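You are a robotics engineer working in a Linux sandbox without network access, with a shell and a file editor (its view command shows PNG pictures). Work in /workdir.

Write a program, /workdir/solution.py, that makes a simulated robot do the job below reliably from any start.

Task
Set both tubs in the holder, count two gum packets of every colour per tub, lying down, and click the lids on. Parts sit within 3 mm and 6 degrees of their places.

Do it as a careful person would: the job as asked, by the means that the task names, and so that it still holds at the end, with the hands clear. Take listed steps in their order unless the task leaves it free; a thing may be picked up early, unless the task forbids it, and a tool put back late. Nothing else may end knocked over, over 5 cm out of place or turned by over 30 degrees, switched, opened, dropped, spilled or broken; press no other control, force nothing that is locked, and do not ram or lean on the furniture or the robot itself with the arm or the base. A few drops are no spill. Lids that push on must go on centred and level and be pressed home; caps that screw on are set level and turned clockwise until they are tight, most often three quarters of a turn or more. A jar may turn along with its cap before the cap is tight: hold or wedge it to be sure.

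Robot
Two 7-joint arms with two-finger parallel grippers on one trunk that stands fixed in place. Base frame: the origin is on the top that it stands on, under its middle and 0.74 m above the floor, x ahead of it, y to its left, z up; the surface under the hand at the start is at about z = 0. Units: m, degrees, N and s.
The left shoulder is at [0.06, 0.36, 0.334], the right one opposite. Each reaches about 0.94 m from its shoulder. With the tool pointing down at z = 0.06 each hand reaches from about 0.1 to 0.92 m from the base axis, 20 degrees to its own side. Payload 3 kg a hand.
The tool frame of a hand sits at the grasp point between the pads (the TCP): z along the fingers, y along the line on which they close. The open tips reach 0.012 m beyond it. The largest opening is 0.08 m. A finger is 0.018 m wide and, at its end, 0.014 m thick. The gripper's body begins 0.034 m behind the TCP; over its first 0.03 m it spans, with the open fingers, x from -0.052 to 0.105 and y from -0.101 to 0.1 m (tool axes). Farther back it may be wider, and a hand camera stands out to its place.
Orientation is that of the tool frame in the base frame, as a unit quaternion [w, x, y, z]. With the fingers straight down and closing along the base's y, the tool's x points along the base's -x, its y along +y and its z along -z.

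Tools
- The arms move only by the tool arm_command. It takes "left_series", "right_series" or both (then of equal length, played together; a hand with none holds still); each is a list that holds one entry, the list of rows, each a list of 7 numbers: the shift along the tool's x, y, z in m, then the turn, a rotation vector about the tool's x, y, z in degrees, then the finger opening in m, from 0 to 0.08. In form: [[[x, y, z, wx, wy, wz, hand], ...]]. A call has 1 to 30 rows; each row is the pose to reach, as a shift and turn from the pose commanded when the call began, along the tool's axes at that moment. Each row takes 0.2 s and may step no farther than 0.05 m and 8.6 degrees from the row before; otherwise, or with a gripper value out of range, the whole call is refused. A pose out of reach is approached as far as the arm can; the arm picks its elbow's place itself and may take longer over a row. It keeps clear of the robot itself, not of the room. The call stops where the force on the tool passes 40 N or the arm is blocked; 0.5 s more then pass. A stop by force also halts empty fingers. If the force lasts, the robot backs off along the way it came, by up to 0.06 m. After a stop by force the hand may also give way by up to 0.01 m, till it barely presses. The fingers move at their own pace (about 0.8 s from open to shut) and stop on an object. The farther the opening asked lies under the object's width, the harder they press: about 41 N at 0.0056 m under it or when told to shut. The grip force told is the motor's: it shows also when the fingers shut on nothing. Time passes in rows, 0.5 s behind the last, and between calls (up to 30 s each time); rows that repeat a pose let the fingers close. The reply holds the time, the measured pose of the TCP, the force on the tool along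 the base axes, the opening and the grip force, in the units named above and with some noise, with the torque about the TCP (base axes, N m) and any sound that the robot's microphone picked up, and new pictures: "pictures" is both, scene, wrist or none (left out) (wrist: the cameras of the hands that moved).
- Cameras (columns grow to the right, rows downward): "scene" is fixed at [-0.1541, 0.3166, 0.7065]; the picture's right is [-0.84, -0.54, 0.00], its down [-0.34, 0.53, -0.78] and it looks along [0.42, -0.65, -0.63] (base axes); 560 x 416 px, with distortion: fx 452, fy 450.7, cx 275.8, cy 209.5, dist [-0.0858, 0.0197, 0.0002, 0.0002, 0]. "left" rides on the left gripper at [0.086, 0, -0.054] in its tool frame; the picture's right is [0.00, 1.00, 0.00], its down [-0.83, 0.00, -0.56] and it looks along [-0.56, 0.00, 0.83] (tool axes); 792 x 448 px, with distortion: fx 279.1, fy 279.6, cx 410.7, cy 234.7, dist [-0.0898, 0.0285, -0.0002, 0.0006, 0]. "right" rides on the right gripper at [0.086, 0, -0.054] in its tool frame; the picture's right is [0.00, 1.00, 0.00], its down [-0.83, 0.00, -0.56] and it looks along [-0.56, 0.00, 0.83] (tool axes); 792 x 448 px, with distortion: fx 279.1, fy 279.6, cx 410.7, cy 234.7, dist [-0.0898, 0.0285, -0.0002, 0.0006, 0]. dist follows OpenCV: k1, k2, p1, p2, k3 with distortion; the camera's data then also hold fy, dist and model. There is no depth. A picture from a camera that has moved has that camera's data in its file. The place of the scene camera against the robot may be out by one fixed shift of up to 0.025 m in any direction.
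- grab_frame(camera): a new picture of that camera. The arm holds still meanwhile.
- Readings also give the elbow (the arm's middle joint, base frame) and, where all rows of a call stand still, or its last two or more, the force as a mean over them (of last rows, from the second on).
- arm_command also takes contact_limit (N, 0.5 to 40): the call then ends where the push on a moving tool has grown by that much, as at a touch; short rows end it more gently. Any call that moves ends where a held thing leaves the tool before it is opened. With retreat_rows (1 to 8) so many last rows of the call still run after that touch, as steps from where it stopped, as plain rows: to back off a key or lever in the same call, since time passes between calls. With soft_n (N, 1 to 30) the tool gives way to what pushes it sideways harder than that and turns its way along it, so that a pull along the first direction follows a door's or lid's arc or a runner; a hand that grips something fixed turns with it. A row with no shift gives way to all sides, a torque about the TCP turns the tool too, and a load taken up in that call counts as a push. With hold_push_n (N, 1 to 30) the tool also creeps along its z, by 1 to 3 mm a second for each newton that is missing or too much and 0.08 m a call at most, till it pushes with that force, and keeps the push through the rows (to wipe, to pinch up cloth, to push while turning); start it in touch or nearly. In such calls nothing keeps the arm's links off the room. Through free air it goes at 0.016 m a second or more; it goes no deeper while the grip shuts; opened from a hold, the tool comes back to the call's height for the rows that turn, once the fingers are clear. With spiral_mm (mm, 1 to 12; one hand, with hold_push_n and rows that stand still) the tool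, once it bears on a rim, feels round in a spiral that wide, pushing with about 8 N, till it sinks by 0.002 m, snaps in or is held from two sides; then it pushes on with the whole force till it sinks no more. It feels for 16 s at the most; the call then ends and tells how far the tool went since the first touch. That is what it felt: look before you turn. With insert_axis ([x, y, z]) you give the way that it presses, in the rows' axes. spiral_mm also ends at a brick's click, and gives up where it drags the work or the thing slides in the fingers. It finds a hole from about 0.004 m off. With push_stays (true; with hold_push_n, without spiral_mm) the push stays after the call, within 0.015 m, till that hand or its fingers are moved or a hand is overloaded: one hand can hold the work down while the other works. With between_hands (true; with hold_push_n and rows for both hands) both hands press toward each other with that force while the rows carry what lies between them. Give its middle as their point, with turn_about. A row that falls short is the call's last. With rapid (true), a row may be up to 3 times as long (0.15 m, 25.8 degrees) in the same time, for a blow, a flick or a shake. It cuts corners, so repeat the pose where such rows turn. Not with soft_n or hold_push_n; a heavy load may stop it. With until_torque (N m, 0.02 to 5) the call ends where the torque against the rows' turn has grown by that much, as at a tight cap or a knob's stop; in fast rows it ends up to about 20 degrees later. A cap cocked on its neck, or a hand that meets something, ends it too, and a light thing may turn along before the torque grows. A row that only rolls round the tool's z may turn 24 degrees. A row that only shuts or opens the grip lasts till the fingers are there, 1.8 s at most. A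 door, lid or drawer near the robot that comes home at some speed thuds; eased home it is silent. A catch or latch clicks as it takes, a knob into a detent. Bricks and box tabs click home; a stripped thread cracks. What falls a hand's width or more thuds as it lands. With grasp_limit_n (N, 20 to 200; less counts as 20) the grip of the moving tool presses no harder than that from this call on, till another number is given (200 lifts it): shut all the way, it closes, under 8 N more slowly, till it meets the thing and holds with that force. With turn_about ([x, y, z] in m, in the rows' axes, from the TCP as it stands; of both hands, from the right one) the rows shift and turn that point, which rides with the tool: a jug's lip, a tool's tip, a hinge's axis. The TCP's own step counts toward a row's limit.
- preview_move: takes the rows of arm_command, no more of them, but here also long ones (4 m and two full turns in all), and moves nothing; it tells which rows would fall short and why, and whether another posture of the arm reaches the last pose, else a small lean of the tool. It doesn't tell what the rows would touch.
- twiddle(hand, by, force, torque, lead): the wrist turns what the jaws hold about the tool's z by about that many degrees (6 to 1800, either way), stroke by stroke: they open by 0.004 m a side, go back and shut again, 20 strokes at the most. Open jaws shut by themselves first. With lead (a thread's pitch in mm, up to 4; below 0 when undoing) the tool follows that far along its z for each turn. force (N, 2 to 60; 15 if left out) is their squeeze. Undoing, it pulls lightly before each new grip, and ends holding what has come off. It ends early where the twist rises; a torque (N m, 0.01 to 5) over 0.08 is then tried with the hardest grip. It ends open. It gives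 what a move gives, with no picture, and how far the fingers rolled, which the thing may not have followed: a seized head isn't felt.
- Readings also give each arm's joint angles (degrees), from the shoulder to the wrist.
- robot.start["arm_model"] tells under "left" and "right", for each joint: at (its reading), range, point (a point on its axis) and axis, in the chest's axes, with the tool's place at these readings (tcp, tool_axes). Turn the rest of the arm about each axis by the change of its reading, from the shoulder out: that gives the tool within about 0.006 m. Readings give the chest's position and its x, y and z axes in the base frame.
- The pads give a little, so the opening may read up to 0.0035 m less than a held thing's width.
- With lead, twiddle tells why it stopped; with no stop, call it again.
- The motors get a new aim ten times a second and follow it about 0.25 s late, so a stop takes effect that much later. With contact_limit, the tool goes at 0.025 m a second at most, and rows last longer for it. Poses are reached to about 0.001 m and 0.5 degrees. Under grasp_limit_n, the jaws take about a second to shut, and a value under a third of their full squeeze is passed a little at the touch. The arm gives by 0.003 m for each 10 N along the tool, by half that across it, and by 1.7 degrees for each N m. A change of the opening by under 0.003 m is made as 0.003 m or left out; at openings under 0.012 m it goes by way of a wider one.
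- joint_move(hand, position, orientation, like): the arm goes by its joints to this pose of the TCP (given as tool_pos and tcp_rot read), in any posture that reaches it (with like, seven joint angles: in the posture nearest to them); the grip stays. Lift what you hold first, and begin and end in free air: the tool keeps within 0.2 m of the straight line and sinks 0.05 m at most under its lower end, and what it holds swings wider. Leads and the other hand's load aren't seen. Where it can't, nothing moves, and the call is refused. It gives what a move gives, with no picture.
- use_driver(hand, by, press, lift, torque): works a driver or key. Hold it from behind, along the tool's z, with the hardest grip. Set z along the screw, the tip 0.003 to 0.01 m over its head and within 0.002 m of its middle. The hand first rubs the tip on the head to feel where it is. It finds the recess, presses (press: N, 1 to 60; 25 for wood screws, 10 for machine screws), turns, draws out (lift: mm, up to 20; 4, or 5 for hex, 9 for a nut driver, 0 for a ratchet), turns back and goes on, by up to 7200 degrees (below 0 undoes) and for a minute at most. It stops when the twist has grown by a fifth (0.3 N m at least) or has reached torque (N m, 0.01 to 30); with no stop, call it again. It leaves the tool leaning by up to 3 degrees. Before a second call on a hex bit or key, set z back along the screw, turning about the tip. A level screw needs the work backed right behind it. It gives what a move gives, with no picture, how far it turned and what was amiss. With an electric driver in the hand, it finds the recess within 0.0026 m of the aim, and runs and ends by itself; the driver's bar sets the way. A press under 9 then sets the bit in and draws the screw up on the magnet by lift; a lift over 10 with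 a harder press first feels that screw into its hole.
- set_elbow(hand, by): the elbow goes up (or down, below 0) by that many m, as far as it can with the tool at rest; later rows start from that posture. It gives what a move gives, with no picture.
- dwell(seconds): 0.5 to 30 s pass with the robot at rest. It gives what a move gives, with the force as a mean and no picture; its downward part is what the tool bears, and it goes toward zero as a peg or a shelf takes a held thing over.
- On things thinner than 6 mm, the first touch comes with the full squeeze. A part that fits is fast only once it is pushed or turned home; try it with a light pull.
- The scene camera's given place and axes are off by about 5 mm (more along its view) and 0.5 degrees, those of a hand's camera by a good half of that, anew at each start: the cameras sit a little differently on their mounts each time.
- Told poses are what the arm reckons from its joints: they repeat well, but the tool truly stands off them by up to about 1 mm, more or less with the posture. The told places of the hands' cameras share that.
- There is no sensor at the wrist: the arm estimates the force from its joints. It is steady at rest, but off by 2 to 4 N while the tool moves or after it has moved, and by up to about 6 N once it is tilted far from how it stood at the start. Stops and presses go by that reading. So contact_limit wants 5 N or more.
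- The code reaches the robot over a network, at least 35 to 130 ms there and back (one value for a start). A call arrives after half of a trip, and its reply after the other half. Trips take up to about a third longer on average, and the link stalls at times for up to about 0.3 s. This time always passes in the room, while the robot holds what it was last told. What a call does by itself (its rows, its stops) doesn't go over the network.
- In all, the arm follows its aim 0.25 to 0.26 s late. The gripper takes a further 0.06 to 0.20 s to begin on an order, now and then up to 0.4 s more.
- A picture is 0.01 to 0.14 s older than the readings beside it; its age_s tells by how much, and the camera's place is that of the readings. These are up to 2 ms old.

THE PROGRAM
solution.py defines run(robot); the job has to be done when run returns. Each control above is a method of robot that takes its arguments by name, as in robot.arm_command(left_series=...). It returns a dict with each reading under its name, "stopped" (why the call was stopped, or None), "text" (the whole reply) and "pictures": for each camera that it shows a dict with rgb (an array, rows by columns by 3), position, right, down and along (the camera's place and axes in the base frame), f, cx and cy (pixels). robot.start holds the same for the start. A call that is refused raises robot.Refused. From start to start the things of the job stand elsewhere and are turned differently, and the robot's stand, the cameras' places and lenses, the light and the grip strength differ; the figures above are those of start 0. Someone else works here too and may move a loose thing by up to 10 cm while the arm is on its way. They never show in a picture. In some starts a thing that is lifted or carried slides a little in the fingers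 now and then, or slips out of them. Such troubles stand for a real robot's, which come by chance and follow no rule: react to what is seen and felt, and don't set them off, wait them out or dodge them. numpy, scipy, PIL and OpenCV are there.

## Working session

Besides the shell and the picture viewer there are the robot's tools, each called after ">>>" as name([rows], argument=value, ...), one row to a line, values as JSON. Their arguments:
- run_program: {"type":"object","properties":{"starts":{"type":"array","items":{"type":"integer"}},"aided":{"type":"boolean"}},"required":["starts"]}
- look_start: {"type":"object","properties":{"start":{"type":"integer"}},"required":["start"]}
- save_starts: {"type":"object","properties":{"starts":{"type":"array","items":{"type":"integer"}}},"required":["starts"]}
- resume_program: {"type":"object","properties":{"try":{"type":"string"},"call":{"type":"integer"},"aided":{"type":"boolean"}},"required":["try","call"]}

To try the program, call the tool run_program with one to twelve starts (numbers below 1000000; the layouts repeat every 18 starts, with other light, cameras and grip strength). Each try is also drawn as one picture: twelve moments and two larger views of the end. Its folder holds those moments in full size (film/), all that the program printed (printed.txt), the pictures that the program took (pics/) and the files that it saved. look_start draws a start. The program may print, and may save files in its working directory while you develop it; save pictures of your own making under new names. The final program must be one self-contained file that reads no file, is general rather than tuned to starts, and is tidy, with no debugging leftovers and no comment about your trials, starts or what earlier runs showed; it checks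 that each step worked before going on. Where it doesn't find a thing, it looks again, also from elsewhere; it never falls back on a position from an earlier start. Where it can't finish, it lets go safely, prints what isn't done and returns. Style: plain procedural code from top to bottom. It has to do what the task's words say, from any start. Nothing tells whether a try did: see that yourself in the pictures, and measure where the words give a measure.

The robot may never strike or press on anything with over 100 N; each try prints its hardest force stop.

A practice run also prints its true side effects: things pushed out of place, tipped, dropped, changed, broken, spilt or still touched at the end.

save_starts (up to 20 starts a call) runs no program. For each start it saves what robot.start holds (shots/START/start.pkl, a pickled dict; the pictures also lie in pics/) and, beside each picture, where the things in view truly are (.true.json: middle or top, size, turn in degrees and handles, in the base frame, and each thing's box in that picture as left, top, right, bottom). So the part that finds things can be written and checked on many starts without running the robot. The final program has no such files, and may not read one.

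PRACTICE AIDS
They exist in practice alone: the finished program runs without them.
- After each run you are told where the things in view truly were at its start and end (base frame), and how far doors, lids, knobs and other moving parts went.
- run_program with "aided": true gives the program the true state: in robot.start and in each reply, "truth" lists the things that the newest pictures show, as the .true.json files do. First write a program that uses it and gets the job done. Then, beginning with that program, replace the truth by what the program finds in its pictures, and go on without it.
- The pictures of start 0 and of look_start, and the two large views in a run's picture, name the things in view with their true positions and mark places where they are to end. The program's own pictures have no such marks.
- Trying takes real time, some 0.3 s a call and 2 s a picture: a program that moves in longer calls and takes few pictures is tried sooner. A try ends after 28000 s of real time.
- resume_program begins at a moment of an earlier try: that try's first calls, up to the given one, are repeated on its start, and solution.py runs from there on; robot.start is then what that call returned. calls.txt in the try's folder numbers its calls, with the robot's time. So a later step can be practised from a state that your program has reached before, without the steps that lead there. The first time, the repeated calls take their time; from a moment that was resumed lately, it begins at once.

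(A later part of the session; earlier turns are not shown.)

>>> run_program(starts=[234,239,241,242,248,249,250,251,235,236,237,238], aided=true)

```text
start 234: the program ran to its end; ended at 563 s after 222 calls; force stops 0; side effects: none; picture: runs/025_start234/film.png
truly, at the start (base frame, m): clear gum tub middle [0.068, -0.132, 0.033], turned -137.0 degrees; thick gum packet middle [0.167, -0.552, 0.019], turned 23.0 degrees; thick gum packet middle [0.185, -0.594, 0.019], turned 23.0 degrees; thick gum packet middle [0.313, -0.121, 0.019], turned -1.0 degrees; thick gum packet middle [0.392, -0.03, 0.019], turned -1.0 degrees; thick gum packet middle [0.391, -0.076, 0.019], turned -1.0 degrees; thick gum packet middle [0.391, -0.122, 0.019], turned -1.0 degrees; thick gum packet middle [0.315, 0.017, 0.019], turned -1.0 degrees; thick gum packet middle [0.314, -0.029, 0.019], turned -1.0 degrees; clear gum tub middle [0.418, -0.436, 0.033], turned 5.0 degrees; thick gum packet middle [0.222, -0.679, 0.019], turned 23.0 degrees; thick gum packet middle [0.294, -0.648, 0.019], turned 23.0 degrees; thick gum packet middle [0.239, -0.521, 0.019], turned 23.0 degrees; thick gum packet middle [0.257, -0.563, 0.019], turned 23.0 degrees; thick gum packet middle [0.204, -0.637, 0.019], turned 23.0 degrees; thick gum packet middle [0.275, -0.606, 0.019], turned 23.0 degrees
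truly, at the end (base frame, m): clear gum tub middle [0.482, -0.268, 0.029], turned -64.0 degrees; clear gum tub middle [0.32, -0.277, 0.041], turned -90.0 degrees; thick gum packet middle [0.222, -0.679, 0.019], turned 23.0 degrees; thick gum packet middle [0.294, -0.648, 0.019], turned 23.0 degrees; thick gum packet middle [0.239, -0.521, 0.019], turned 23.0 degrees; thick gum packet middle [0.257, -0.563, 0.019], turned 23.0 degrees; thick gum packet middle [0.275, -0.606, 0.019], turned 23.0 degrees; red tub lid middle [0.571, -0.037, 0.008], turned -141.0 degrees; red tub lid middle [0.476, -0.67, 0.008], turned -122.0 degrees; wooden gum rack middle [0.23, -0.6, 0.007], turned -67.0 degrees
Not done: a tub is not in the holder; nothing is packed
calls 222 pics 61 real 911s cpu 104s setbacks 9 ['80 the tub is not in the left hand', '114 the tub is not in the right hand', '155 the fingertips did not touch as planned', '162 the fingertips did not touch as planned']

start 239: the program ran to its end; ended at 931 s after 533 calls; force stops 0; side effects: none; picture: runs/025_start239/film.png
truly, at the start (base frame, m): clear gum tub middle [0.362, 0.022, 0.033], turned -7.0 degrees; thick gum packet middle [0.208, -0.215, 0.019], turned -10.0 degrees; thick gum packet middle [0.2, -0.261, 0.019], turned -10.0 degrees; thick gum packet middle [0.254, 0.156, 0.019], turned 1.0 degrees; thick gum packet middle [0.331, 0.249, 0.019], turned 1.0 degrees; thick gum packet middle [0.331, 0.203, 0.019], turned 1.0 degrees; thick gum packet middle [0.332, 0.157, 0.019], turned 1.0 degrees; thick gum packet middle [0.252, 0.294, 0.019], turned 1.0 degrees; thick gum packet middle [0.253, 0.248, 0.019], turned 1.0 degrees; clear gum tub middle [0.473, -0.271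, 0.033], turned -84.0 degrees; thick gum packet middle [0.184, -0.351, 0.019], turned -10.0 degrees; thick gum packet middle [0.261, -0.365, 0.019], turned -10.0 degrees; thick gum packet middle [0.285, -0.229, 0.019], turned -10.0 degrees; thick gum packet middle [0.277, -0.274, 0.019], turned -10.0 degrees; thick gum packet middle [0.192, -0.306, 0.019], turned -10.0 degrees; thick gum packet middle [0.269, -0.319, 0.019], turned -10.0 degrees
truly, at the end (base frame, m): clear gum tub middle [0.27, 0.022, 0.041], turned -90.0 degrees; thick gum packet middle [0.269, -0.058, 0.023], turned 0.0 degrees; thick gum packet middle [0.271, 0.054, 0.023], turned 0.0 degrees; thick gum packet middle [0.269, 0.028, 0.023], turned -180.0 degrees; thick gum packet middle [0.27, -0.074, 0.023], turned 0.0 degrees; thick gum packet middle [0.271, -0.087, 0.023], turned 0.0 degrees; thick gum packet middle [0.272, -0.096, 0.023], turned 1.0 degrees; thick gum packet middle [0.27, -0.002, 0.023], turned 0.0 degrees; thick gum packet middle [0.271, -0.104, 0.023], turned 1.0 degrees; clear gum tub middle [0.271, -0.081, 0.041], turned -90.0 degrees; thick gum packet middle [0.269, 0.046, 0.023], turned -180.0 degrees; thick gum packet middle [0.269, -0.05, 0.023], turned 0.0 degrees; thick gum packet middle [0.271, 0.038, 0.023], turned 0.0 degrees; thick gum packet middle [0.268, -0.066, 0.023], turned 0.0 degrees; thick gum packet middle [0.269, 0.015, 0.023], turned 180.0 degrees; thick gum packet middle [0.271, 0.006, 0.023], turned -180.0 degrees
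Both tubs are filled and closed.
calls 533 pics 112 real 1449s cpu 68s setbacks 1 ['58 a tub is not where it was']

start 241: the program ran to its end; ended at 838 s after 497 calls; force stops 0; side effects: none; picture: runs/025_start241/film.png
truly, at the start (base frame, m): clear gum tub middle [0.408, -0.415, 0.033], turned 99.0 degrees; thick gum packet middle [0.231, -0.575, 0.019], turned -26.0 degrees; thick gum packet middle [0.211, -0.616, 0.019], turned -26.0 degrees; thick gum packet middle [0.263, -0.259, 0.019], turned 24.0 degrees; thick gum packet middle [0.298, -0.143, 0.019], turned 24.0 degrees; thick gum packet middle [0.316, -0.185, 0.019], turned 24.0 degrees; thick gum packet middle [0.335, -0.227, 0.019], turned 24.0 degrees; thick gum packet middle [0.208, -0.132, 0.019], turned 24.0 degrees; thick gum packet middle [0.226, -0.174, 0.019], turned 24.0 degrees; clear gum tub middle [0.45, -0.664, 0.033], turned -17.0 degrees; thick gum packet middle [0.171, -0.699, 0.019], turned -26.0 degrees; thick gum packet middle [0.241, -0.733, 0.019], turned -26.0 degrees; thick gum packet middle [0.302, -0.609, 0.019], turned -26.0 degrees; thick gum packet middle [0.281, -0.65, 0.019], turned -26.0 degrees; thick gum packet middle [0.191, -0.657, 0.019], turned -26.0 degrees; thick gum packet middle [0.261, -0.692, 0.019], turned -26.0 degrees
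truly, at the end (base frame, m): clear gum tub middle [0.32, -0.378, 0.041], turned 90.0 degrees; thick gum packet middle [0.321, -0.459, 0.023], turned 0.0 degrees; thick gum packet middle [0.32, -0.45, 0.023], turned 0.0 degrees; thick gum packet middle [0.321, -0.371, 0.023], turned 0.0 degrees; thick gum packet middle [0.322, -0.363, 0.023], turned 0.0 degrees; thick gum packet middle [0.321, -0.382, 0.023], turned 180.0 degrees; clear gum tub middle [0.321, -0.482, 0.041], turned -90.0 degrees; thick gum packet middle [0.323, -0.354, 0.023], turned 0.0 degrees; thick gum packet middle [0.322, -0.346, 0.023], turned 0.0 degrees; thick gum packet middle [0.323, -0.477, 0.023], turned 0.0 degrees; thick gum packet middle [0.321, -0.467, 0.023], turned 0.0 degrees; thick gum packet middle [0.321, -0.488, 0.023], turned 0.0 degrees; thick gum packet middle [0.321, -0.408, 0.023], turned 0.0 degrees; red tub lid middle [0.32, -0.378, 0.076], turned 90.0 degrees; red tub lid middle [0.321, -0.482, 0.076], turned -90.0 degrees; wooden gum rack middle [0.238, -0.651, 0.007], turned -116.0 degrees
Both tubs are filled and closed.
calls 497 pics 97 real 1302s cpu 47s setbacks 0 []

start 242: the program ran to its end; ended at 1027 s after 551 calls; force stops 0; side effects: none; picture: runs/025_start242/film.png
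truly, at the start (base frame, m): clear gum tub middle [0.45, -0.51, 0.033], turned -120.0 degrees; thick gum packet middle [0.131, -0.622, 0.019], turned 36.0 degrees; thick gum packet middle [0.159, -0.659, 0.019], turned 36.0 degrees; thick gum packet middle [0.193, -0.269, 0.019], turned 21.0 degrees; thick gum packet middle [0.233, -0.155, 0.019], turned 21.0 degrees; thick gum packet middle [0.25, -0.198, 0.019], turned 21.0 degrees; thick gum packet middle [0.266, -0.241, 0.019], turned 21.0 degrees; thick gum packet middle [0.144, -0.14, 0.019], turned 21.0 degrees; thick gum packet middle [0.16, -0.183, 0.019], turned 21.0 degrees; clear gum tub middle [0.41, -0.668, 0.033], turned -77.0 degrees; thick gum packet middle [0.213, -0.734, 0.019], turned 36.0 degrees; thick gum packet middle [0.276, -0.687, 0.019], turned 36.0 degrees; thick gum packet middle [0.194, -0.576, 0.019], turned 36.0 degrees; thick gum packet middle [0.222, -0.613, 0.019], turned 36.0 degrees; thick gum packet middle [0.186, -0.696, 0.019], turned 36.0 degrees; thick gum packet middle [0.249, -0.65, 0.019], turned 36.0 degrees
truly, at the end (base frame, m): clear gum tub middle [0.32, -0.378, 0.041], turned 90.0 degrees; thick gum packet middle [0.32, -0.514, 0.023], turned 0.0 degrees; thick gum packet middle [0.32, -0.506, 0.023], turned 0.0 degrees; clear gum tub middle [0.319, -0.483, 0.041], turned -90.0 degrees; thick gum packet middle [0.319, -0.346, 0.023], turned 0.0 degrees; thick gum packet middle [0.32, -0.354, 0.023], turned 0.0 degrees; thick gum packet middle [0.321, -0.476, 0.023], turned -179.0 degrees; thick gum packet middle [0.32, -0.498, 0.023], turned -180.0 degrees; thick gum packet middle [0.321, -0.488, 0.023], turned 0.0 degrees; red tub lid middle [0.32,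 -0.378, 0.076], turned -90.0 degrees; red tub lid middle [0.319, -0.483, 0.076], turned 90.0 degrees; wooden gum rack middle [0.202, -0.652, 0.007], turned -53.0 degrees
Both tubs are filled and closed.
calls 551 pics 116 real 1622s cpu 106s setbacks 1 ['75 a tub is not where it was']

start 248: the program ran to its end; ended at 912 s after 514 calls; force stops 0; side effects: none; picture: runs/025_start248/film.png
truly, at the start (base frame, m): clear gum tub middle [0.42, 0.092, 0.033], turned 30.0 degrees; thick gum packet middle [0.25, -0.317, 0.019], turned 0.0 degrees; thick gum packet middle [0.25, -0.363, 0.019], turned 0.0 degrees; thick gum packet middle [0.241, 0.109, 0.019], turned 0.0 degrees; thick gum packet middle [0.319, 0.201, 0.019], turned 0.0 degrees; thick gum packet middle [0.319, 0.155, 0.019], turned 0.0 degrees; thick gum packet middle [0.319, 0.109, 0.019], turned 0.0 degrees; thick gum packet middle [0.241, 0.247, 0.019], turned 0.0 degrees; thick gum packet middle [0.241, 0.201, 0.019], turned 0.0 degrees; clear gum tub middle [0.37, -0.106, 0.033], turned -156.0 degrees; thick gum packet middle [0.329, -0.455, 0.019], turned 0.0 degrees; thick gum packet middle [0.328, -0.317, 0.019], turned 0.0 degrees; thick gum packet middle [0.328, -0.363, 0.019], turned 0.0 degrees; thick gum packet middle [0.251, -0.409, 0.019], turned 0.0 degrees; thick gum packet middle [0.329, -0.409, 0.019], turned 0.0 degrees; thick gum packet middle [0.241, 0.155, 0.019], turned 0.0 degrees
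truly, at the end (base frame, m): clear gum tub middle [0.271, -0.027, 0.041], turned -90.0 degrees; thick gum packet middle [0.272, -0.101, 0.023], turned -1.0 degrees; thick gum packet middle [0.269, -0.109, 0.023], turned -1.0 degrees; thick gum packet middle [0.27, -0.021, 0.023], turned 0.0 degrees; thick gum packet middle [0.27, -0.013, 0.023], turned 180.0 degrees; thick gum packet middle [0.271, -0.147, 0.023], turned -180.0 degrees; thick gum packet middle [0.271, -0.137, 0.023], turned -180.0 degrees; thick gum packet middle [0.269, -0.05, 0.023], turned -179.0 degrees; thick gum packet middle [0.271, -0.155, 0.023], turned 0.0 degrees; clear gum tub middle [0.271, -0.131, 0.041], turned -90.0 degrees; thick gum packet middle [0.27, -0.005, 0.023], turned 0.0 degrees; thick gum packet middle [0.269, 0.003, 0.023], turned 0.0 degrees; thick gum packet middle [0.27, -0.117, 0.023], turned -1.0 degrees; thick gum packet middle [0.27, -0.126, 0.023], turned 0.0 degrees; thick gum packet middle [0.27, -0.033, 0.023], turned 180.0 degrees; thick gum packet middle [0.269, -0.042, 0.023], turned 1.0 degrees
Both tubs are filled and closed.
calls 514 pics 102 real 1442s cpu 48s setbacks 0 []

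start 249: the program ran to its end; ended at 1032 s after 586 calls; force stops 0; side effects: none; picture: runs/025_start249/film.png
truly, at the start (base frame, m): clear gum tub middle [0.363, -0.13, 0.033], turned 8.0 degrees; thick gum packet middle [0.264, -0.286, 0.019], turned -32.0 degrees; thick gum packet middle [0.239, -0.325, 0.019], turned -32.0 degrees; thick gum packet middle [0.154, 0.117, 0.019], turned 13.0 degrees; thick gum packet middle [0.209, 0.224, 0.019], turned 13.0 degrees; thick gum packet middle [0.22, 0.179, 0.019], turned 13.0 degrees; thick gum packet middle [0.123, 0.251, 0.019], turned 13.0 degrees; clear gum tub middle [0.13, -0.123, 0.033], turned 1.0 degrees; thick gum packet middle [0.191, -0.404, 0.019], turned -32.0 degrees; thick gum packet middle [0.258, -0.444, 0.019], turned -32.0 degrees; thick gum packet middle [0.33, -0.327, 0.019], turned -32.0 degrees; thick gum packet middle [0.306, -0.366, 0.019], turned -32.0 degrees; thick gum packet middle [0.215, -0.364, 0.019], turned -32.0 degrees; thick gum packet middle [0.282, -0.405, 0.019], turned -32.0 degrees; thick gum packet middle [0.199, 0.268, 0.019], turned 13.0 degrees; red tub lid middle [0.33, 0.156, 0.008], turned 12.0 degrees
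truly, at the end (base frame, m): clear gum tub middle [0.271, -0.028, 0.041], turned -90.0 degrees; thick gum packet middle [0.272, 0.004, 0.023], turned 0.0 degrees; thick gum packet middle [0.272, -0.005, 0.023], turned 0.0 degrees; thick gum packet middle [0.27, -0.125, 0.023], turned 1.0 degrees; thick gum packet middle [0.27, -0.153, 0.023], turned 0.0 degrees; thick gum packet middle [0.271, -0.162, 0.023], turned 0.0 degrees; clear gum tub middle [0.271, -0.131, 0.041], turned 90.0 degrees; thick gum packet middle [0.273, -0.145, 0.023], turned 0.0 degrees; thick gum packet middle [0.272, -0.134, 0.023], turned 0.0 degrees; red tub lid middle [0.271, -0.028, 0.076], turned -90.0 degrees; red tub lid middle [0.271, -0.131, 0.076], turned 90.0 degrees; black tree stand middle [0.275, 0.76, 0.077], turned -90.0 degrees; lollipop middle [0.24, 0.622, 0.053], turned -16.0 degrees; lollipop middle [0.241, 0.568, 0.053], turned 21.0 degrees
Both tubs are filled and closed.
calls 586 pics 108 real 1551s cpu 60s setbacks 0 []

start 250: the program ran to its end; ended at 999 s after 563 calls; force stops 0; side effects: none; picture: runs/025_start250/film.png
truly, at the start (base frame, m): clear gum tub middle [0.335, 0.05, 0.033], turned -150.0 degrees; thick gum packet middle [0.202, -0.238, 0.019], turned 8.0 degrees; thick gum packet middle [0.208, -0.284, 0.019], turned 8.0 degrees; thick gum packet middle [0.103, 0.114, 0.019], turned -3.0 degrees; thick gum packet middle [0.186, 0.202, 0.019], turned -3.0 degrees; thick gum packet middle [0.183, 0.156, 0.019], turned -3.0 degrees; thick gum packet middle [0.181, 0.11, 0.019], turned -3.0 degrees; thick gum packet middle [0.11, 0.252, 0.019], turned -3.0 degrees; thick gum packet middle [0.108, 0.206,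 0.019], turned -3.0 degrees; clear gum tub middle [0.347, -0.134, 0.033], turned -131.0 degrees; thick gum packet middle [0.22, -0.375, 0.019], turned 8.0 degrees; thick gum packet middle [0.297, -0.365, 0.019], turned 8.0 degrees; thick gum packet middle [0.279, -0.228, 0.019], turned 8.0 degrees; thick gum packet middle [0.285, -0.274, 0.019], turned 8.0 degrees; thick gum packet middle [0.214, -0.33, 0.019], turned 8.0 degrees; thick gum packet middle [0.291, -0.319, 0.019], turned 8.0 degrees
truly, at the end (base frame, m): clear gum tub middle [0.22, -0.131, 0.041], turned 90.0 degrees; thick gum packet middle [0.221, -0.108, 0.023], turned 0.0 degrees; thick gum packet middle [0.22, -0.006, 0.023], turned -1.0 degrees; thick gum packet middle [0.222, -0.125, 0.023], turned 2.0 degrees; thick gum packet middle [0.221, -0.023, 0.023], turned 180.0 degrees; thick gum packet middle [0.222, -0.044, 0.023], turned 180.0 degrees; thick gum packet middle [0.221, -0.137, 0.023], turned 180.0 degrees; thick gum packet middle [0.222, -0.163, 0.023], turned 0.0 degrees; thick gum packet middle [0.221, -0.154, 0.023], turned 0.0 degrees; clear gum tub middle [0.221, -0.028, 0.041], turned -90.0 degrees; thick gum packet middle [0.221, -0.1, 0.023], turned 0.0 degrees; thick gum packet middle [0.223, 0.003, 0.023], turned 179.0 degrees; thick gum packet middle [0.22, -0.116, 0.023], turned 0.0 degrees; thick gum packet middle [0.221, -0.014, 0.023], turned 179.0 degrees; thick gum packet middle [0.22, -0.146, 0.023], turned 1.0 degrees; thick gum packet middle [0.22, -0.034, 0.023], turned 179.0 degrees
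Both tubs are filled and closed.
calls 563 pics 111 real 1539s cpu 74s setbacks 0 []

start 251: the program ran to its end; ended at 910 s after 520 calls; force stops 0; side effects: none; picture: runs/025_start251/film.png
truly, at the start (base frame, m): clear gum tub middle [0.22, 0.062, 0.033], turned -141.0 degrees; thick gum packet middle [0.271, -0.216, 0.019], turned 8.0 degrees; thick gum packet middle [0.277, -0.262, 0.019], turned 8.0 degrees; thick gum packet middle [0.251, 0.214, 0.019], turned -11.0 degrees; thick gum packet middle [0.346, 0.289, 0.019], turned -11.0 degrees; thick gum packet middle [0.337, 0.244, 0.019], turned -11.0 degrees; thick gum packet middle [0.328, 0.199, 0.019], turned -11.0 degrees; thick gum packet middle [0.278, 0.35, 0.019], turned -11.0 degrees; thick gum packet middle [0.269, 0.305, 0.019], turned -11.0 degrees; clear gum tub middle [0.42, 0.092, 0.033], turned -95.0 degrees; thick gum packet middle [0.29, -0.353, 0.019], turned 8.0 degrees; thick gum packet middle [0.367, -0.343, 0.019], turned 8.0 degrees; thick gum packet middle [0.349, -0.206, 0.019], turned 8.0 degrees; thick gum packet middle [0.355, -0.252, 0.019], turned 8.0 degrees; thick gum packet middle [0.283, -0.308, 0.019], turned 8.0 degrees; thick gum packet middle [0.361, -0.297, 0.019], turned 8.0 degrees
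truly, at the end (base frame, m): clear gum tub middle [0.32, -0.081, 0.041], turned 90.0 degrees; thick gum packet middle [0.321, 0.046, 0.023], turned 0.0 degrees; thick gum packet middle [0.319, -0.049, 0.023], turned 0.0 degrees; thick gum packet middle [0.32, 0.029, 0.023], turned -179.0 degrees; thick gum packet middle [0.32, 0.017, 0.023], turned 0.0 degrees; thick gum packet middle [0.321, 0.008, 0.023], turned -180.0 degrees; clear gum tub middle [0.321, 0.022, 0.041], turned -90.0 degrees; thick gum packet middle [0.321, -0.057, 0.023], turned 0.0 degrees; thick gum packet middle [0.318, 0.054, 0.023], turned 0.0 degrees; thick gum packet middle [0.32, 0.038, 0.023], turned -180.0 degrees; thick gum packet middle [0.319, -0.008, 0.023], turned 1.0 degrees; thick gum packet middle [0.32, 0.0, 0.023], turned 1.0 degrees; red tub lid middle [0.32, -0.081, 0.076], turned -90.0 degrees; red tub lid middle [0.321, 0.022, 0.076], turned -90.0 degrees
Both tubs are filled and closed.
calls 520 pics 102 real 1460s cpu 41s setbacks 0 []

start 235: the program ran to its end; ended at 946 s after 547 calls; force stops 1, the hardest at 40 N; side effects: none; picture: runs/025_start235/film.png
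truly, at the start (base frame, m): clear gum tub middle [0.426, 0.146, 0.033], turned -165.0 degrees; thick gum packet middle [0.256, -0.291, 0.019], turned 36.0 degrees; thick gum packet middle [0.283, -0.328, 0.019], turned 36.0 degrees; thick gum packet middle [0.226, 0.19, 0.019], turned 2.0 degrees; thick gum packet middle [0.3, 0.285, 0.019], turned 2.0 degrees; thick gum packet middle [0.302, 0.239, 0.019], turned 2.0 degrees; thick gum packet middle [0.304, 0.193, 0.019], turned 2.0 degrees; thick gum packet middle [0.221, 0.328, 0.019], turned 2.0 degrees; thick gum packet middle [0.222, 0.282, 0.019], turned 2.0 degrees; clear gum tub middle [0.495, -0.058, 0.033], turned -81.0 degrees; thick gum packet middle [0.338, -0.402, 0.019], turned 36.0 degrees; thick gum packet middle [0.401, -0.356, 0.019], turned 36.0 degrees; thick gum packet middle [0.319, -0.245, 0.019], turned 36.0 degrees; thick gum packet middle [0.346, -0.282, 0.019], turned 36.0 degrees; thick gum packet middle [0.311, -0.365, 0.019], turned 36.0 degrees; thick gum packet middle [0.373, -0.319, 0.019], turned 36.0 degrees
truly, at the end (base frame, m): clear gum tub middle [0.32, -0.082, 0.041], turned 90.0 degrees; thick gum packet middle [0.322, -0.058, 0.023], turned 0.0 degrees; thick gum packet middle [0.321, -0.087, 0.023], turned 0.0 degrees; thick gum packet middle [0.321, -0.098, 0.023], turned 0.0 degrees; thick gum packet middle [0.322, -0.106, 0.023], turned 180.0 degrees; clear gum tub middle [0.321, 0.021, 0.041], turned -90.0 degrees; thick gum packet middle [0.322, -0.05, 0.023], turned 0.0 degrees; thick gum packet middle [0.32, 0.016, 0.023], turned 0.0 degrees; thick gum packet middle [0.321, 0.006, 0.023], turned -180.0 degrees; thick gum packet middle [0.321, -0.114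, 0.023], turned 180.0 degrees; red tub lid middle [0.321, 0.021, 0.076], turned -90.0 degrees; red tub lid middle [0.32, -0.082, 0.076], turned 90.0 degrees; lollipop middle [0.289, 0.672, 0.053], turned -16.0 degrees; black tree stand middle [0.325, 0.81, 0.077], turned -90.0 degrees; wooden lollipop rack middle [0.29, 1.055, 0.016], turned -90.0 degrees; lollipop middle [0.29, 0.618, 0.053], turned 21.0 degrees
Both tubs are filled and closed.
calls 547 pics 105 real 1501s cpu 46s setbacks 0 []

start 236: the program ran to its end; ended at 923 s after 521 calls; force stops 0; side effects: none; picture: runs/025_start236/film.png
truly, at the start (base frame, m): clear gum tub middle [0.524, 0.272, 0.033], turned 173.0 degrees; thick gum packet middle [0.33, -0.244, 0.019], turned -36.0 degrees; thick gum packet middle [0.303, -0.282, 0.019], turned -36.0 degrees; thick gum packet middle [0.239, 0.216, 0.019], turned -11.0 degrees; thick gum packet middle [0.334, 0.291, 0.019], turned -11.0 degrees; thick gum packet middle [0.325, 0.245, 0.019], turned -11.0 degrees; thick gum packet middle [0.316, 0.2, 0.019], turned -11.0 degrees; thick gum packet middle [0.266, 0.351, 0.019], turned -11.0 degrees; thick gum packet middle [0.257, 0.306, 0.019], turned -11.0 degrees; clear gum tub middle [0.428, -0.064, 0.033], turned 151.0 degrees; thick gum packet middle [0.25, -0.357, 0.019], turned -36.0 degrees; thick gum packet middle [0.314, -0.402, 0.019], turned -36.0 degrees; thick gum packet middle [0.394, -0.29, 0.019], turned -36.0 degrees; thick gum packet middle [0.367, -0.327, 0.019], turned -36.0 degrees; thick gum packet middle [0.277, -0.319, 0.019], turned -36.0 degrees; thick gum packet middle [0.34, -0.365, 0.019], turned -36.0 degrees
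truly, at the end (base frame, m): clear gum tub middle [0.321, 0.022, 0.041], turned 90.0 degrees; thick gum packet middle [0.322, 0.054, 0.023], turned 0.0 degrees; thick gum packet middle [0.322, 0.046, 0.023], turned 0.0 degrees; thick gum packet middle [0.323, -0.076, 0.023], turned 180.0 degrees; thick gum packet middle [0.322, -0.105, 0.023], turned 0.0 degrees; thick gum packet middle [0.322, -0.113, 0.023], turned 180.0 degrees; clear gum tub middle [0.321, -0.081, 0.041], turned -90.0 degrees; thick gum packet middle [0.32, -0.065, 0.023], turned 0.0 degrees; thick gum packet middle [0.32, -0.087, 0.023], turned 180.0 degrees; thick gum packet middle [0.321, -0.097, 0.023], turned 0.0 degrees; red tub lid middle [0.321, 0.022, 0.076], turned 90.0 degrees; red tub lid middle [0.321, -0.081, 0.076], turned -90.0 degrees; lollipop middle [0.29, 0.618, 0.053], turned 21.0 degrees
Both tubs are filled and closed.
calls 521 pics 102 real 1464s cpu 44s setbacks 0 []

start 237: the program ran to its end; ended at 950 s after 560 calls; force stops 0; side effects: none; picture: runs/025_start237/film.png
truly, at the start (base frame, m): clear gum tub middle [0.062, 0.151, 0.033], turned -113.0 degrees; thick gum packet middle [0.396, -0.075, 0.019], turned 2.0 degrees; thick gum packet middle [0.398, -0.121, 0.019], turned 2.0 degrees; thick gum packet middle [0.308, 0.259, 0.019], turned -2.0 degrees; thick gum packet middle [0.388, 0.349, 0.019], turned -2.0 degrees; thick gum packet middle [0.387, 0.303, 0.019], turned -2.0 degrees; thick gum packet middle [0.386, 0.257, 0.019], turned -2.0 degrees; thick gum packet middle [0.312, 0.397, 0.019], turned -2.0 degrees; thick gum packet middle [0.31, 0.351, 0.019], turned -2.0 degrees; thick gum packet middle [0.401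, -0.213, 0.019], turned 2.0 degrees; thick gum packet middle [0.479, -0.21, 0.019], turned 2.0 degrees; thick gum packet middle [0.474, -0.072, 0.019], turned 2.0 degrees; thick gum packet middle [0.476, -0.118, 0.019], turned 2.0 degrees; thick gum packet middle [0.399, -0.167, 0.019], turned 2.0 degrees; thick gum packet middle [0.477, -0.164, 0.019], turned 2.0 degrees; thick gum packet middle [0.309, 0.305, 0.019], turned -2.0 degrees
truly, at the end (base frame, m): clear gum tub middle [0.321, 0.122, 0.041], turned 90.0 degrees; thick gum packet middle [0.322, 0.145, 0.023], turned 0.0 degrees; thick gum packet middle [0.32, 0.153, 0.023], turned 0.0 degrees; thick gum packet middle [0.32, 0.112, 0.044], turned -180.0 degrees; thick gum packet middle [0.321, 0.137, 0.023], turned 180.0 degrees; thick gum packet middle [0.32, 0.121, 0.044], turned 1.0 degrees; thick gum packet middle [0.322, 0.122, 0.023], turned -180.0 degrees; thick gum packet middle [0.321, 0.096, 0.016], turned 0.0 degrees; thick gum packet middle [0.322, 0.112, 0.023], turned -1.0 degrees; clear gum tub middle [0.32, 0.017, 0.041], turned 90.0 degrees; thick gum packet middle [0.318, 0.041, 0.023], turned 0.0 degrees; thick gum packet middle [0.32, 0.049, 0.023], turned 0.0 degrees; thick gum packet middle [0.32, 0.023, 0.023], turned -180.0 degrees; thick gum packet middle [0.319, 0.033, 0.023], turned 180.0 degrees; thick gum packet middle [0.32, 0.012, 0.023], turned 0.0 degrees; thick gum packet middle [0.32, 0.001, 0.023], turned 180.0 degrees
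Both tubs are filled and closed.
calls 560 pics 102 real 1445s cpu 44s setbacks 0 []

start 238: the program ran to its end; ended at 946 s after 545 calls; force stops 0; side effects: none; picture: runs/025_start238/film.png
truly, at the start (base frame, m): clear gum tub middle [0.588, 0.257, 0.033], turned 28.0 degrees; thick gum packet middle [0.294, -0.197, 0.019], turned -13.0 degrees; thick gum packet middle [0.283, -0.242, 0.019], turned -13.0 degrees; thick gum packet middle [0.184, 0.182, 0.019], turned -29.0 degrees; thick gum packet middle [0.297, 0.225, 0.019], turned -29.0 degrees; thick gum packet middle [0.274, 0.185, 0.019], turned -29.0 degrees; thick gum packet middle [0.252, 0.145, 0.019], turned -29.0 degrees; thick gum packet middle [0.25, 0.303, 0.019], turned -29.0 degrees; thick gum packet middle [0.228, 0.263, 0.019], turned -29.0 degrees; clear gum tub middle [0.416, 0.022, 0.033], turned -107.0 degrees; thick gum packet middle [0.262, -0.332, 0.019], turned -13.0 degrees; thick gum packet middle [0.338, -0.349, 0.019], turned -13.0 degrees; thick gum packet middle [0.37, -0.215, 0.019], turned -13.0 degrees; thick gum packet middle [0.359, -0.26, 0.019], turned -13.0 degrees; thick gum packet middle [0.273, -0.287, 0.019], turned -13.0 degrees; thick gum packet middle [0.349, -0.304, 0.019], turned -13.0 degrees
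truly, at the end (base frame, m): clear gum tub middle [0.32, -0.083, 0.041], turned -90.0 degrees; thick gum packet middle [0.319, -0.051, 0.023], turned 0.0 degrees; thick gum packet middle [0.321, -0.077, 0.023], turned 180.0 degrees; thick gum packet middle [0.32, 0.029, 0.023], turned 0.0 degrees; thick gum packet middle [0.322, -0.089, 0.023], turned 180.0 degrees; thick gum packet middle [0.322, -0.098, 0.023], turned 180.0 degrees; thick gum packet middle [0.32, -0.001, 0.023], turned 0.0 degrees; thick gum packet middle [0.321, -0.009, 0.023], turned 0.0 degrees; clear gum tub middle [0.321, 0.023, 0.041], turned -90.0 degrees; thick gum packet middle [0.321, -0.059, 0.023], turned 180.0 degrees; thick gum packet middle [0.321, 0.018, 0.023], turned 0.0 degrees; thick gum packet middle [0.319, 0.007, 0.023], turned -180.0 degrees; thick gum packet middle [0.32, -0.114, 0.023], turned 180.0 degrees; thick gum packet middle [0.322, -0.106, 0.023], turned 180.0 degrees; red tub lid middle [0.32, -0.083, 0.076], turned -90.0 degrees; red tub lid middle [0.321, 0.023, 0.076], turned 90.0 degrees
Both tubs are filled and closed.
calls 545 pics 106 real 1422s cpu 60s setbacks 0 []
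```

```bash
cd /workdir && grep -n "!!!!!\|==" runs/025_start234/log.txt | cut -c1-190 | head -70
```

```text
46:== tune left [ 0.3361 -1.1387  4.3332  0.004  -0.0001 -0.0497] -> [-0.3022 -1.0807  4.2734 -0.0986  0.373  -0.17  ] (0.3208 -0.3299 0.0000 y90.1) 0.8s
62:== tune right [ 0.9307 -1.6499  0.2089  0.0015  0.0002  0.1458] -> [ 1.0298 -1.7301 -0.1011 -0.0344 -0.0629  0.0756] (0.3203 -0.3299 0.0000 y90.3) 1.0s
95:===== seat_tub
96:== come_down ('tub', '(0.0693 -0.1306 0.0000 y42.6)', ('left', (0.08, 180, 0, 0, -0.01, 0.0), 0), np.float64(3.6), 'None')
117:!!!!! Setback: the tub is not in the left hand
118:===== find_again
129:== made out ('tub', '(0.4168 -0.2867 0.0290 y119.0)', 'up', array([ 0., -1.,  0.]), 0.95, 'err[0.7 -0.7 0.0 mm -0.0 deg tilt 90]') 20s
140:== made out ('tub', '(0.4166 -0.2862 0.0290 y118.9)', 'up', array([0., 1., 0.]), 0.91, 'err[0.5 -0.3 0.0 mm -0.1 deg tilt 90]') 17s
141:===== seat_tub
142:== come_down ('tub', '(0.4170 -0.4373 0.0000 y4.9)', ('right', (0.08, 0, 20, 0, 0.01, 0.0), 0), np.float64(7.0), 'None')
159:!!!!! Setback: the tub is not in the right hand
160:===== find_again
171:== made out ('tub', '(0.3641 -0.2854 0.0190 y26.7)', 'up', array([-0.29,  0.15,  0.95]), 0.98, 'err[-0.2 0.3 -0.7 mm -0.3 deg tilt 20]') 21s
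172:===== seat_tub
173:== come_down ('tub', '(0.3641 -0.2854 0.0190 y26.7)', ('left', (0.08, 0, 0, 0, 0, 0.0), 0), np.float64(1.4), 'None')
197:===== seat_tub
198:== easing ('tub', '(0.4166 -0.2862 0.0290 y118.9)', ('right', (0.004, 180, 150), 0), np.float64(3.5), '(0.4170 -0.3000 0.0390 y0.0)') 2s
199:== come_down ('tub', '(0.4166 -0.2862 0.0290 y118.9)', ('right', (0.004, 180, 150), 0), np.float64(3.5), '(0.4170 -0.3000 0.0390 y0.0)')
213:!!!!! Setback: the fingertips did not touch as planned
215:===== seat_tub
216:== easing ('tub', '(0.4206 -0.2819 0.0290 y117.3)', ('right', (0.004, 0, 210), 0), np.float64(3.2), '(0.4170 -0.3000 0.0390 y0.0)') 2s
217:== come_down ('tub', '(0.4206 -0.2819 0.0290 y117.3)', ('right', (0.004, 0, 210), 0), np.float64(3.2), '(0.4170 -0.3000 0.0390 y0.0)')
226:!!!!! Setback: the fingertips did not touch as planned
228:===== seat_tub
229:== easing ('tub', '(0.4208 -0.2828 0.0290 y117.1)', ('right', (0.02, 260, 0, 0, 0, 0.0), 0), np.float64(0.0), '(0.4538 -0.2828 0.0290 y117.1)') 9s
230:== come_down ('tub', '(0.4208 -0.2828 0.0290 y117.1)', ('right', (0.02, 260, 0, 0, 0, 0.0), 0), np.float64(0.0), '(0.4538 -0.2828 0.0290 y117.1)')
245:== easing ('tub', '(0.4526 -0.2836 0.0290 y116.7)', ('right', (0.004, 180, 210), 0), np.float64(2.9), '(0.4170 -0.3000 0.0390 y0.0)') 2s
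246:== come_down ('tub', '(0.4526 -0.2836 0.0290 y116.7)', ('right', (0.004, 180, 210), 0), np.float64(2.9), '(0.4170 -0.3000 0.0390 y0.0)')
255:!!!!! Setback: the fingertips did not touch as planned
257:===== seat_tub
258:== easing ('tub', '(0.4519 -0.2831 0.0290 y116.4)', ('left', (0.004, 180, 210), 0), np.float64(3.4), '(0.4830 -0.3000 0.0390 y0.0)') 2s
259:== come_down ('tub', '(0.4519 -0.2831 0.0290 y116.4)', ('left', (0.004, 180, 210), 0), np.float64(3.4), '(0.4830 -0.3000 0.0390 y0.0)')
273:!!!!! Setback: the fingertips did not touch as planned
275:===== seat_tub
276:== easing ('tub', '(0.4519 -0.2831 0.0290 y116.0)', ('left', (0.004, 0, 150), 0), np.float64(2.5), '(0.4830 -0.3000 0.0390 y0.0)') 2s
277:== come_down ('tub', '(0.4519 -0.2831 0.0290 y116.0)', ('left', (0.004, 0, 150), 0), np.float64(2.5), '(0.4830 -0.3000 0.0390 y0.0)')
286:!!!!! Setback: the fingertips did not touch as planned
288:===== seat_tub
289:== easing ('tub', '(0.4519 -0.2828 0.0290 y117.1)', ('left', (0.004, 180, 225), 0), np.float64(3.9), '(0.4830 -0.3000 0.0390 y0.0)') 2s
290:== come_down ('tub', '(0.4519 -0.2828 0.0290 y117.1)', ('left', (0.004, 180, 225), 0), np.float64(3.9), '(0.4830 -0.3000 0.0390 y0.0)')
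299:!!!!! Setback: the fingertips did not touch as planned
301:===== seat_tub
302:== easing ('tub', '(0.4521 -0.2833 0.0290 y116.0)', ('right', (0.004, 180, 225), 0), np.float64(5.1), '(0.4170 -0.3000 0.0390 y0.0)') 2s
303:== come_down ('tub', '(0.4521 -0.2833 0.0290 y116.0)', ('right', (0.004, 180, 225), 0), np.float64(5.1), '(0.4170 -0.3000 0.0390 y0.0)')
316:!!!!! Setback: the fingertips did not touch as planned
322:!!!!! Not done: a tub is not in the holder; nothing is packed
```

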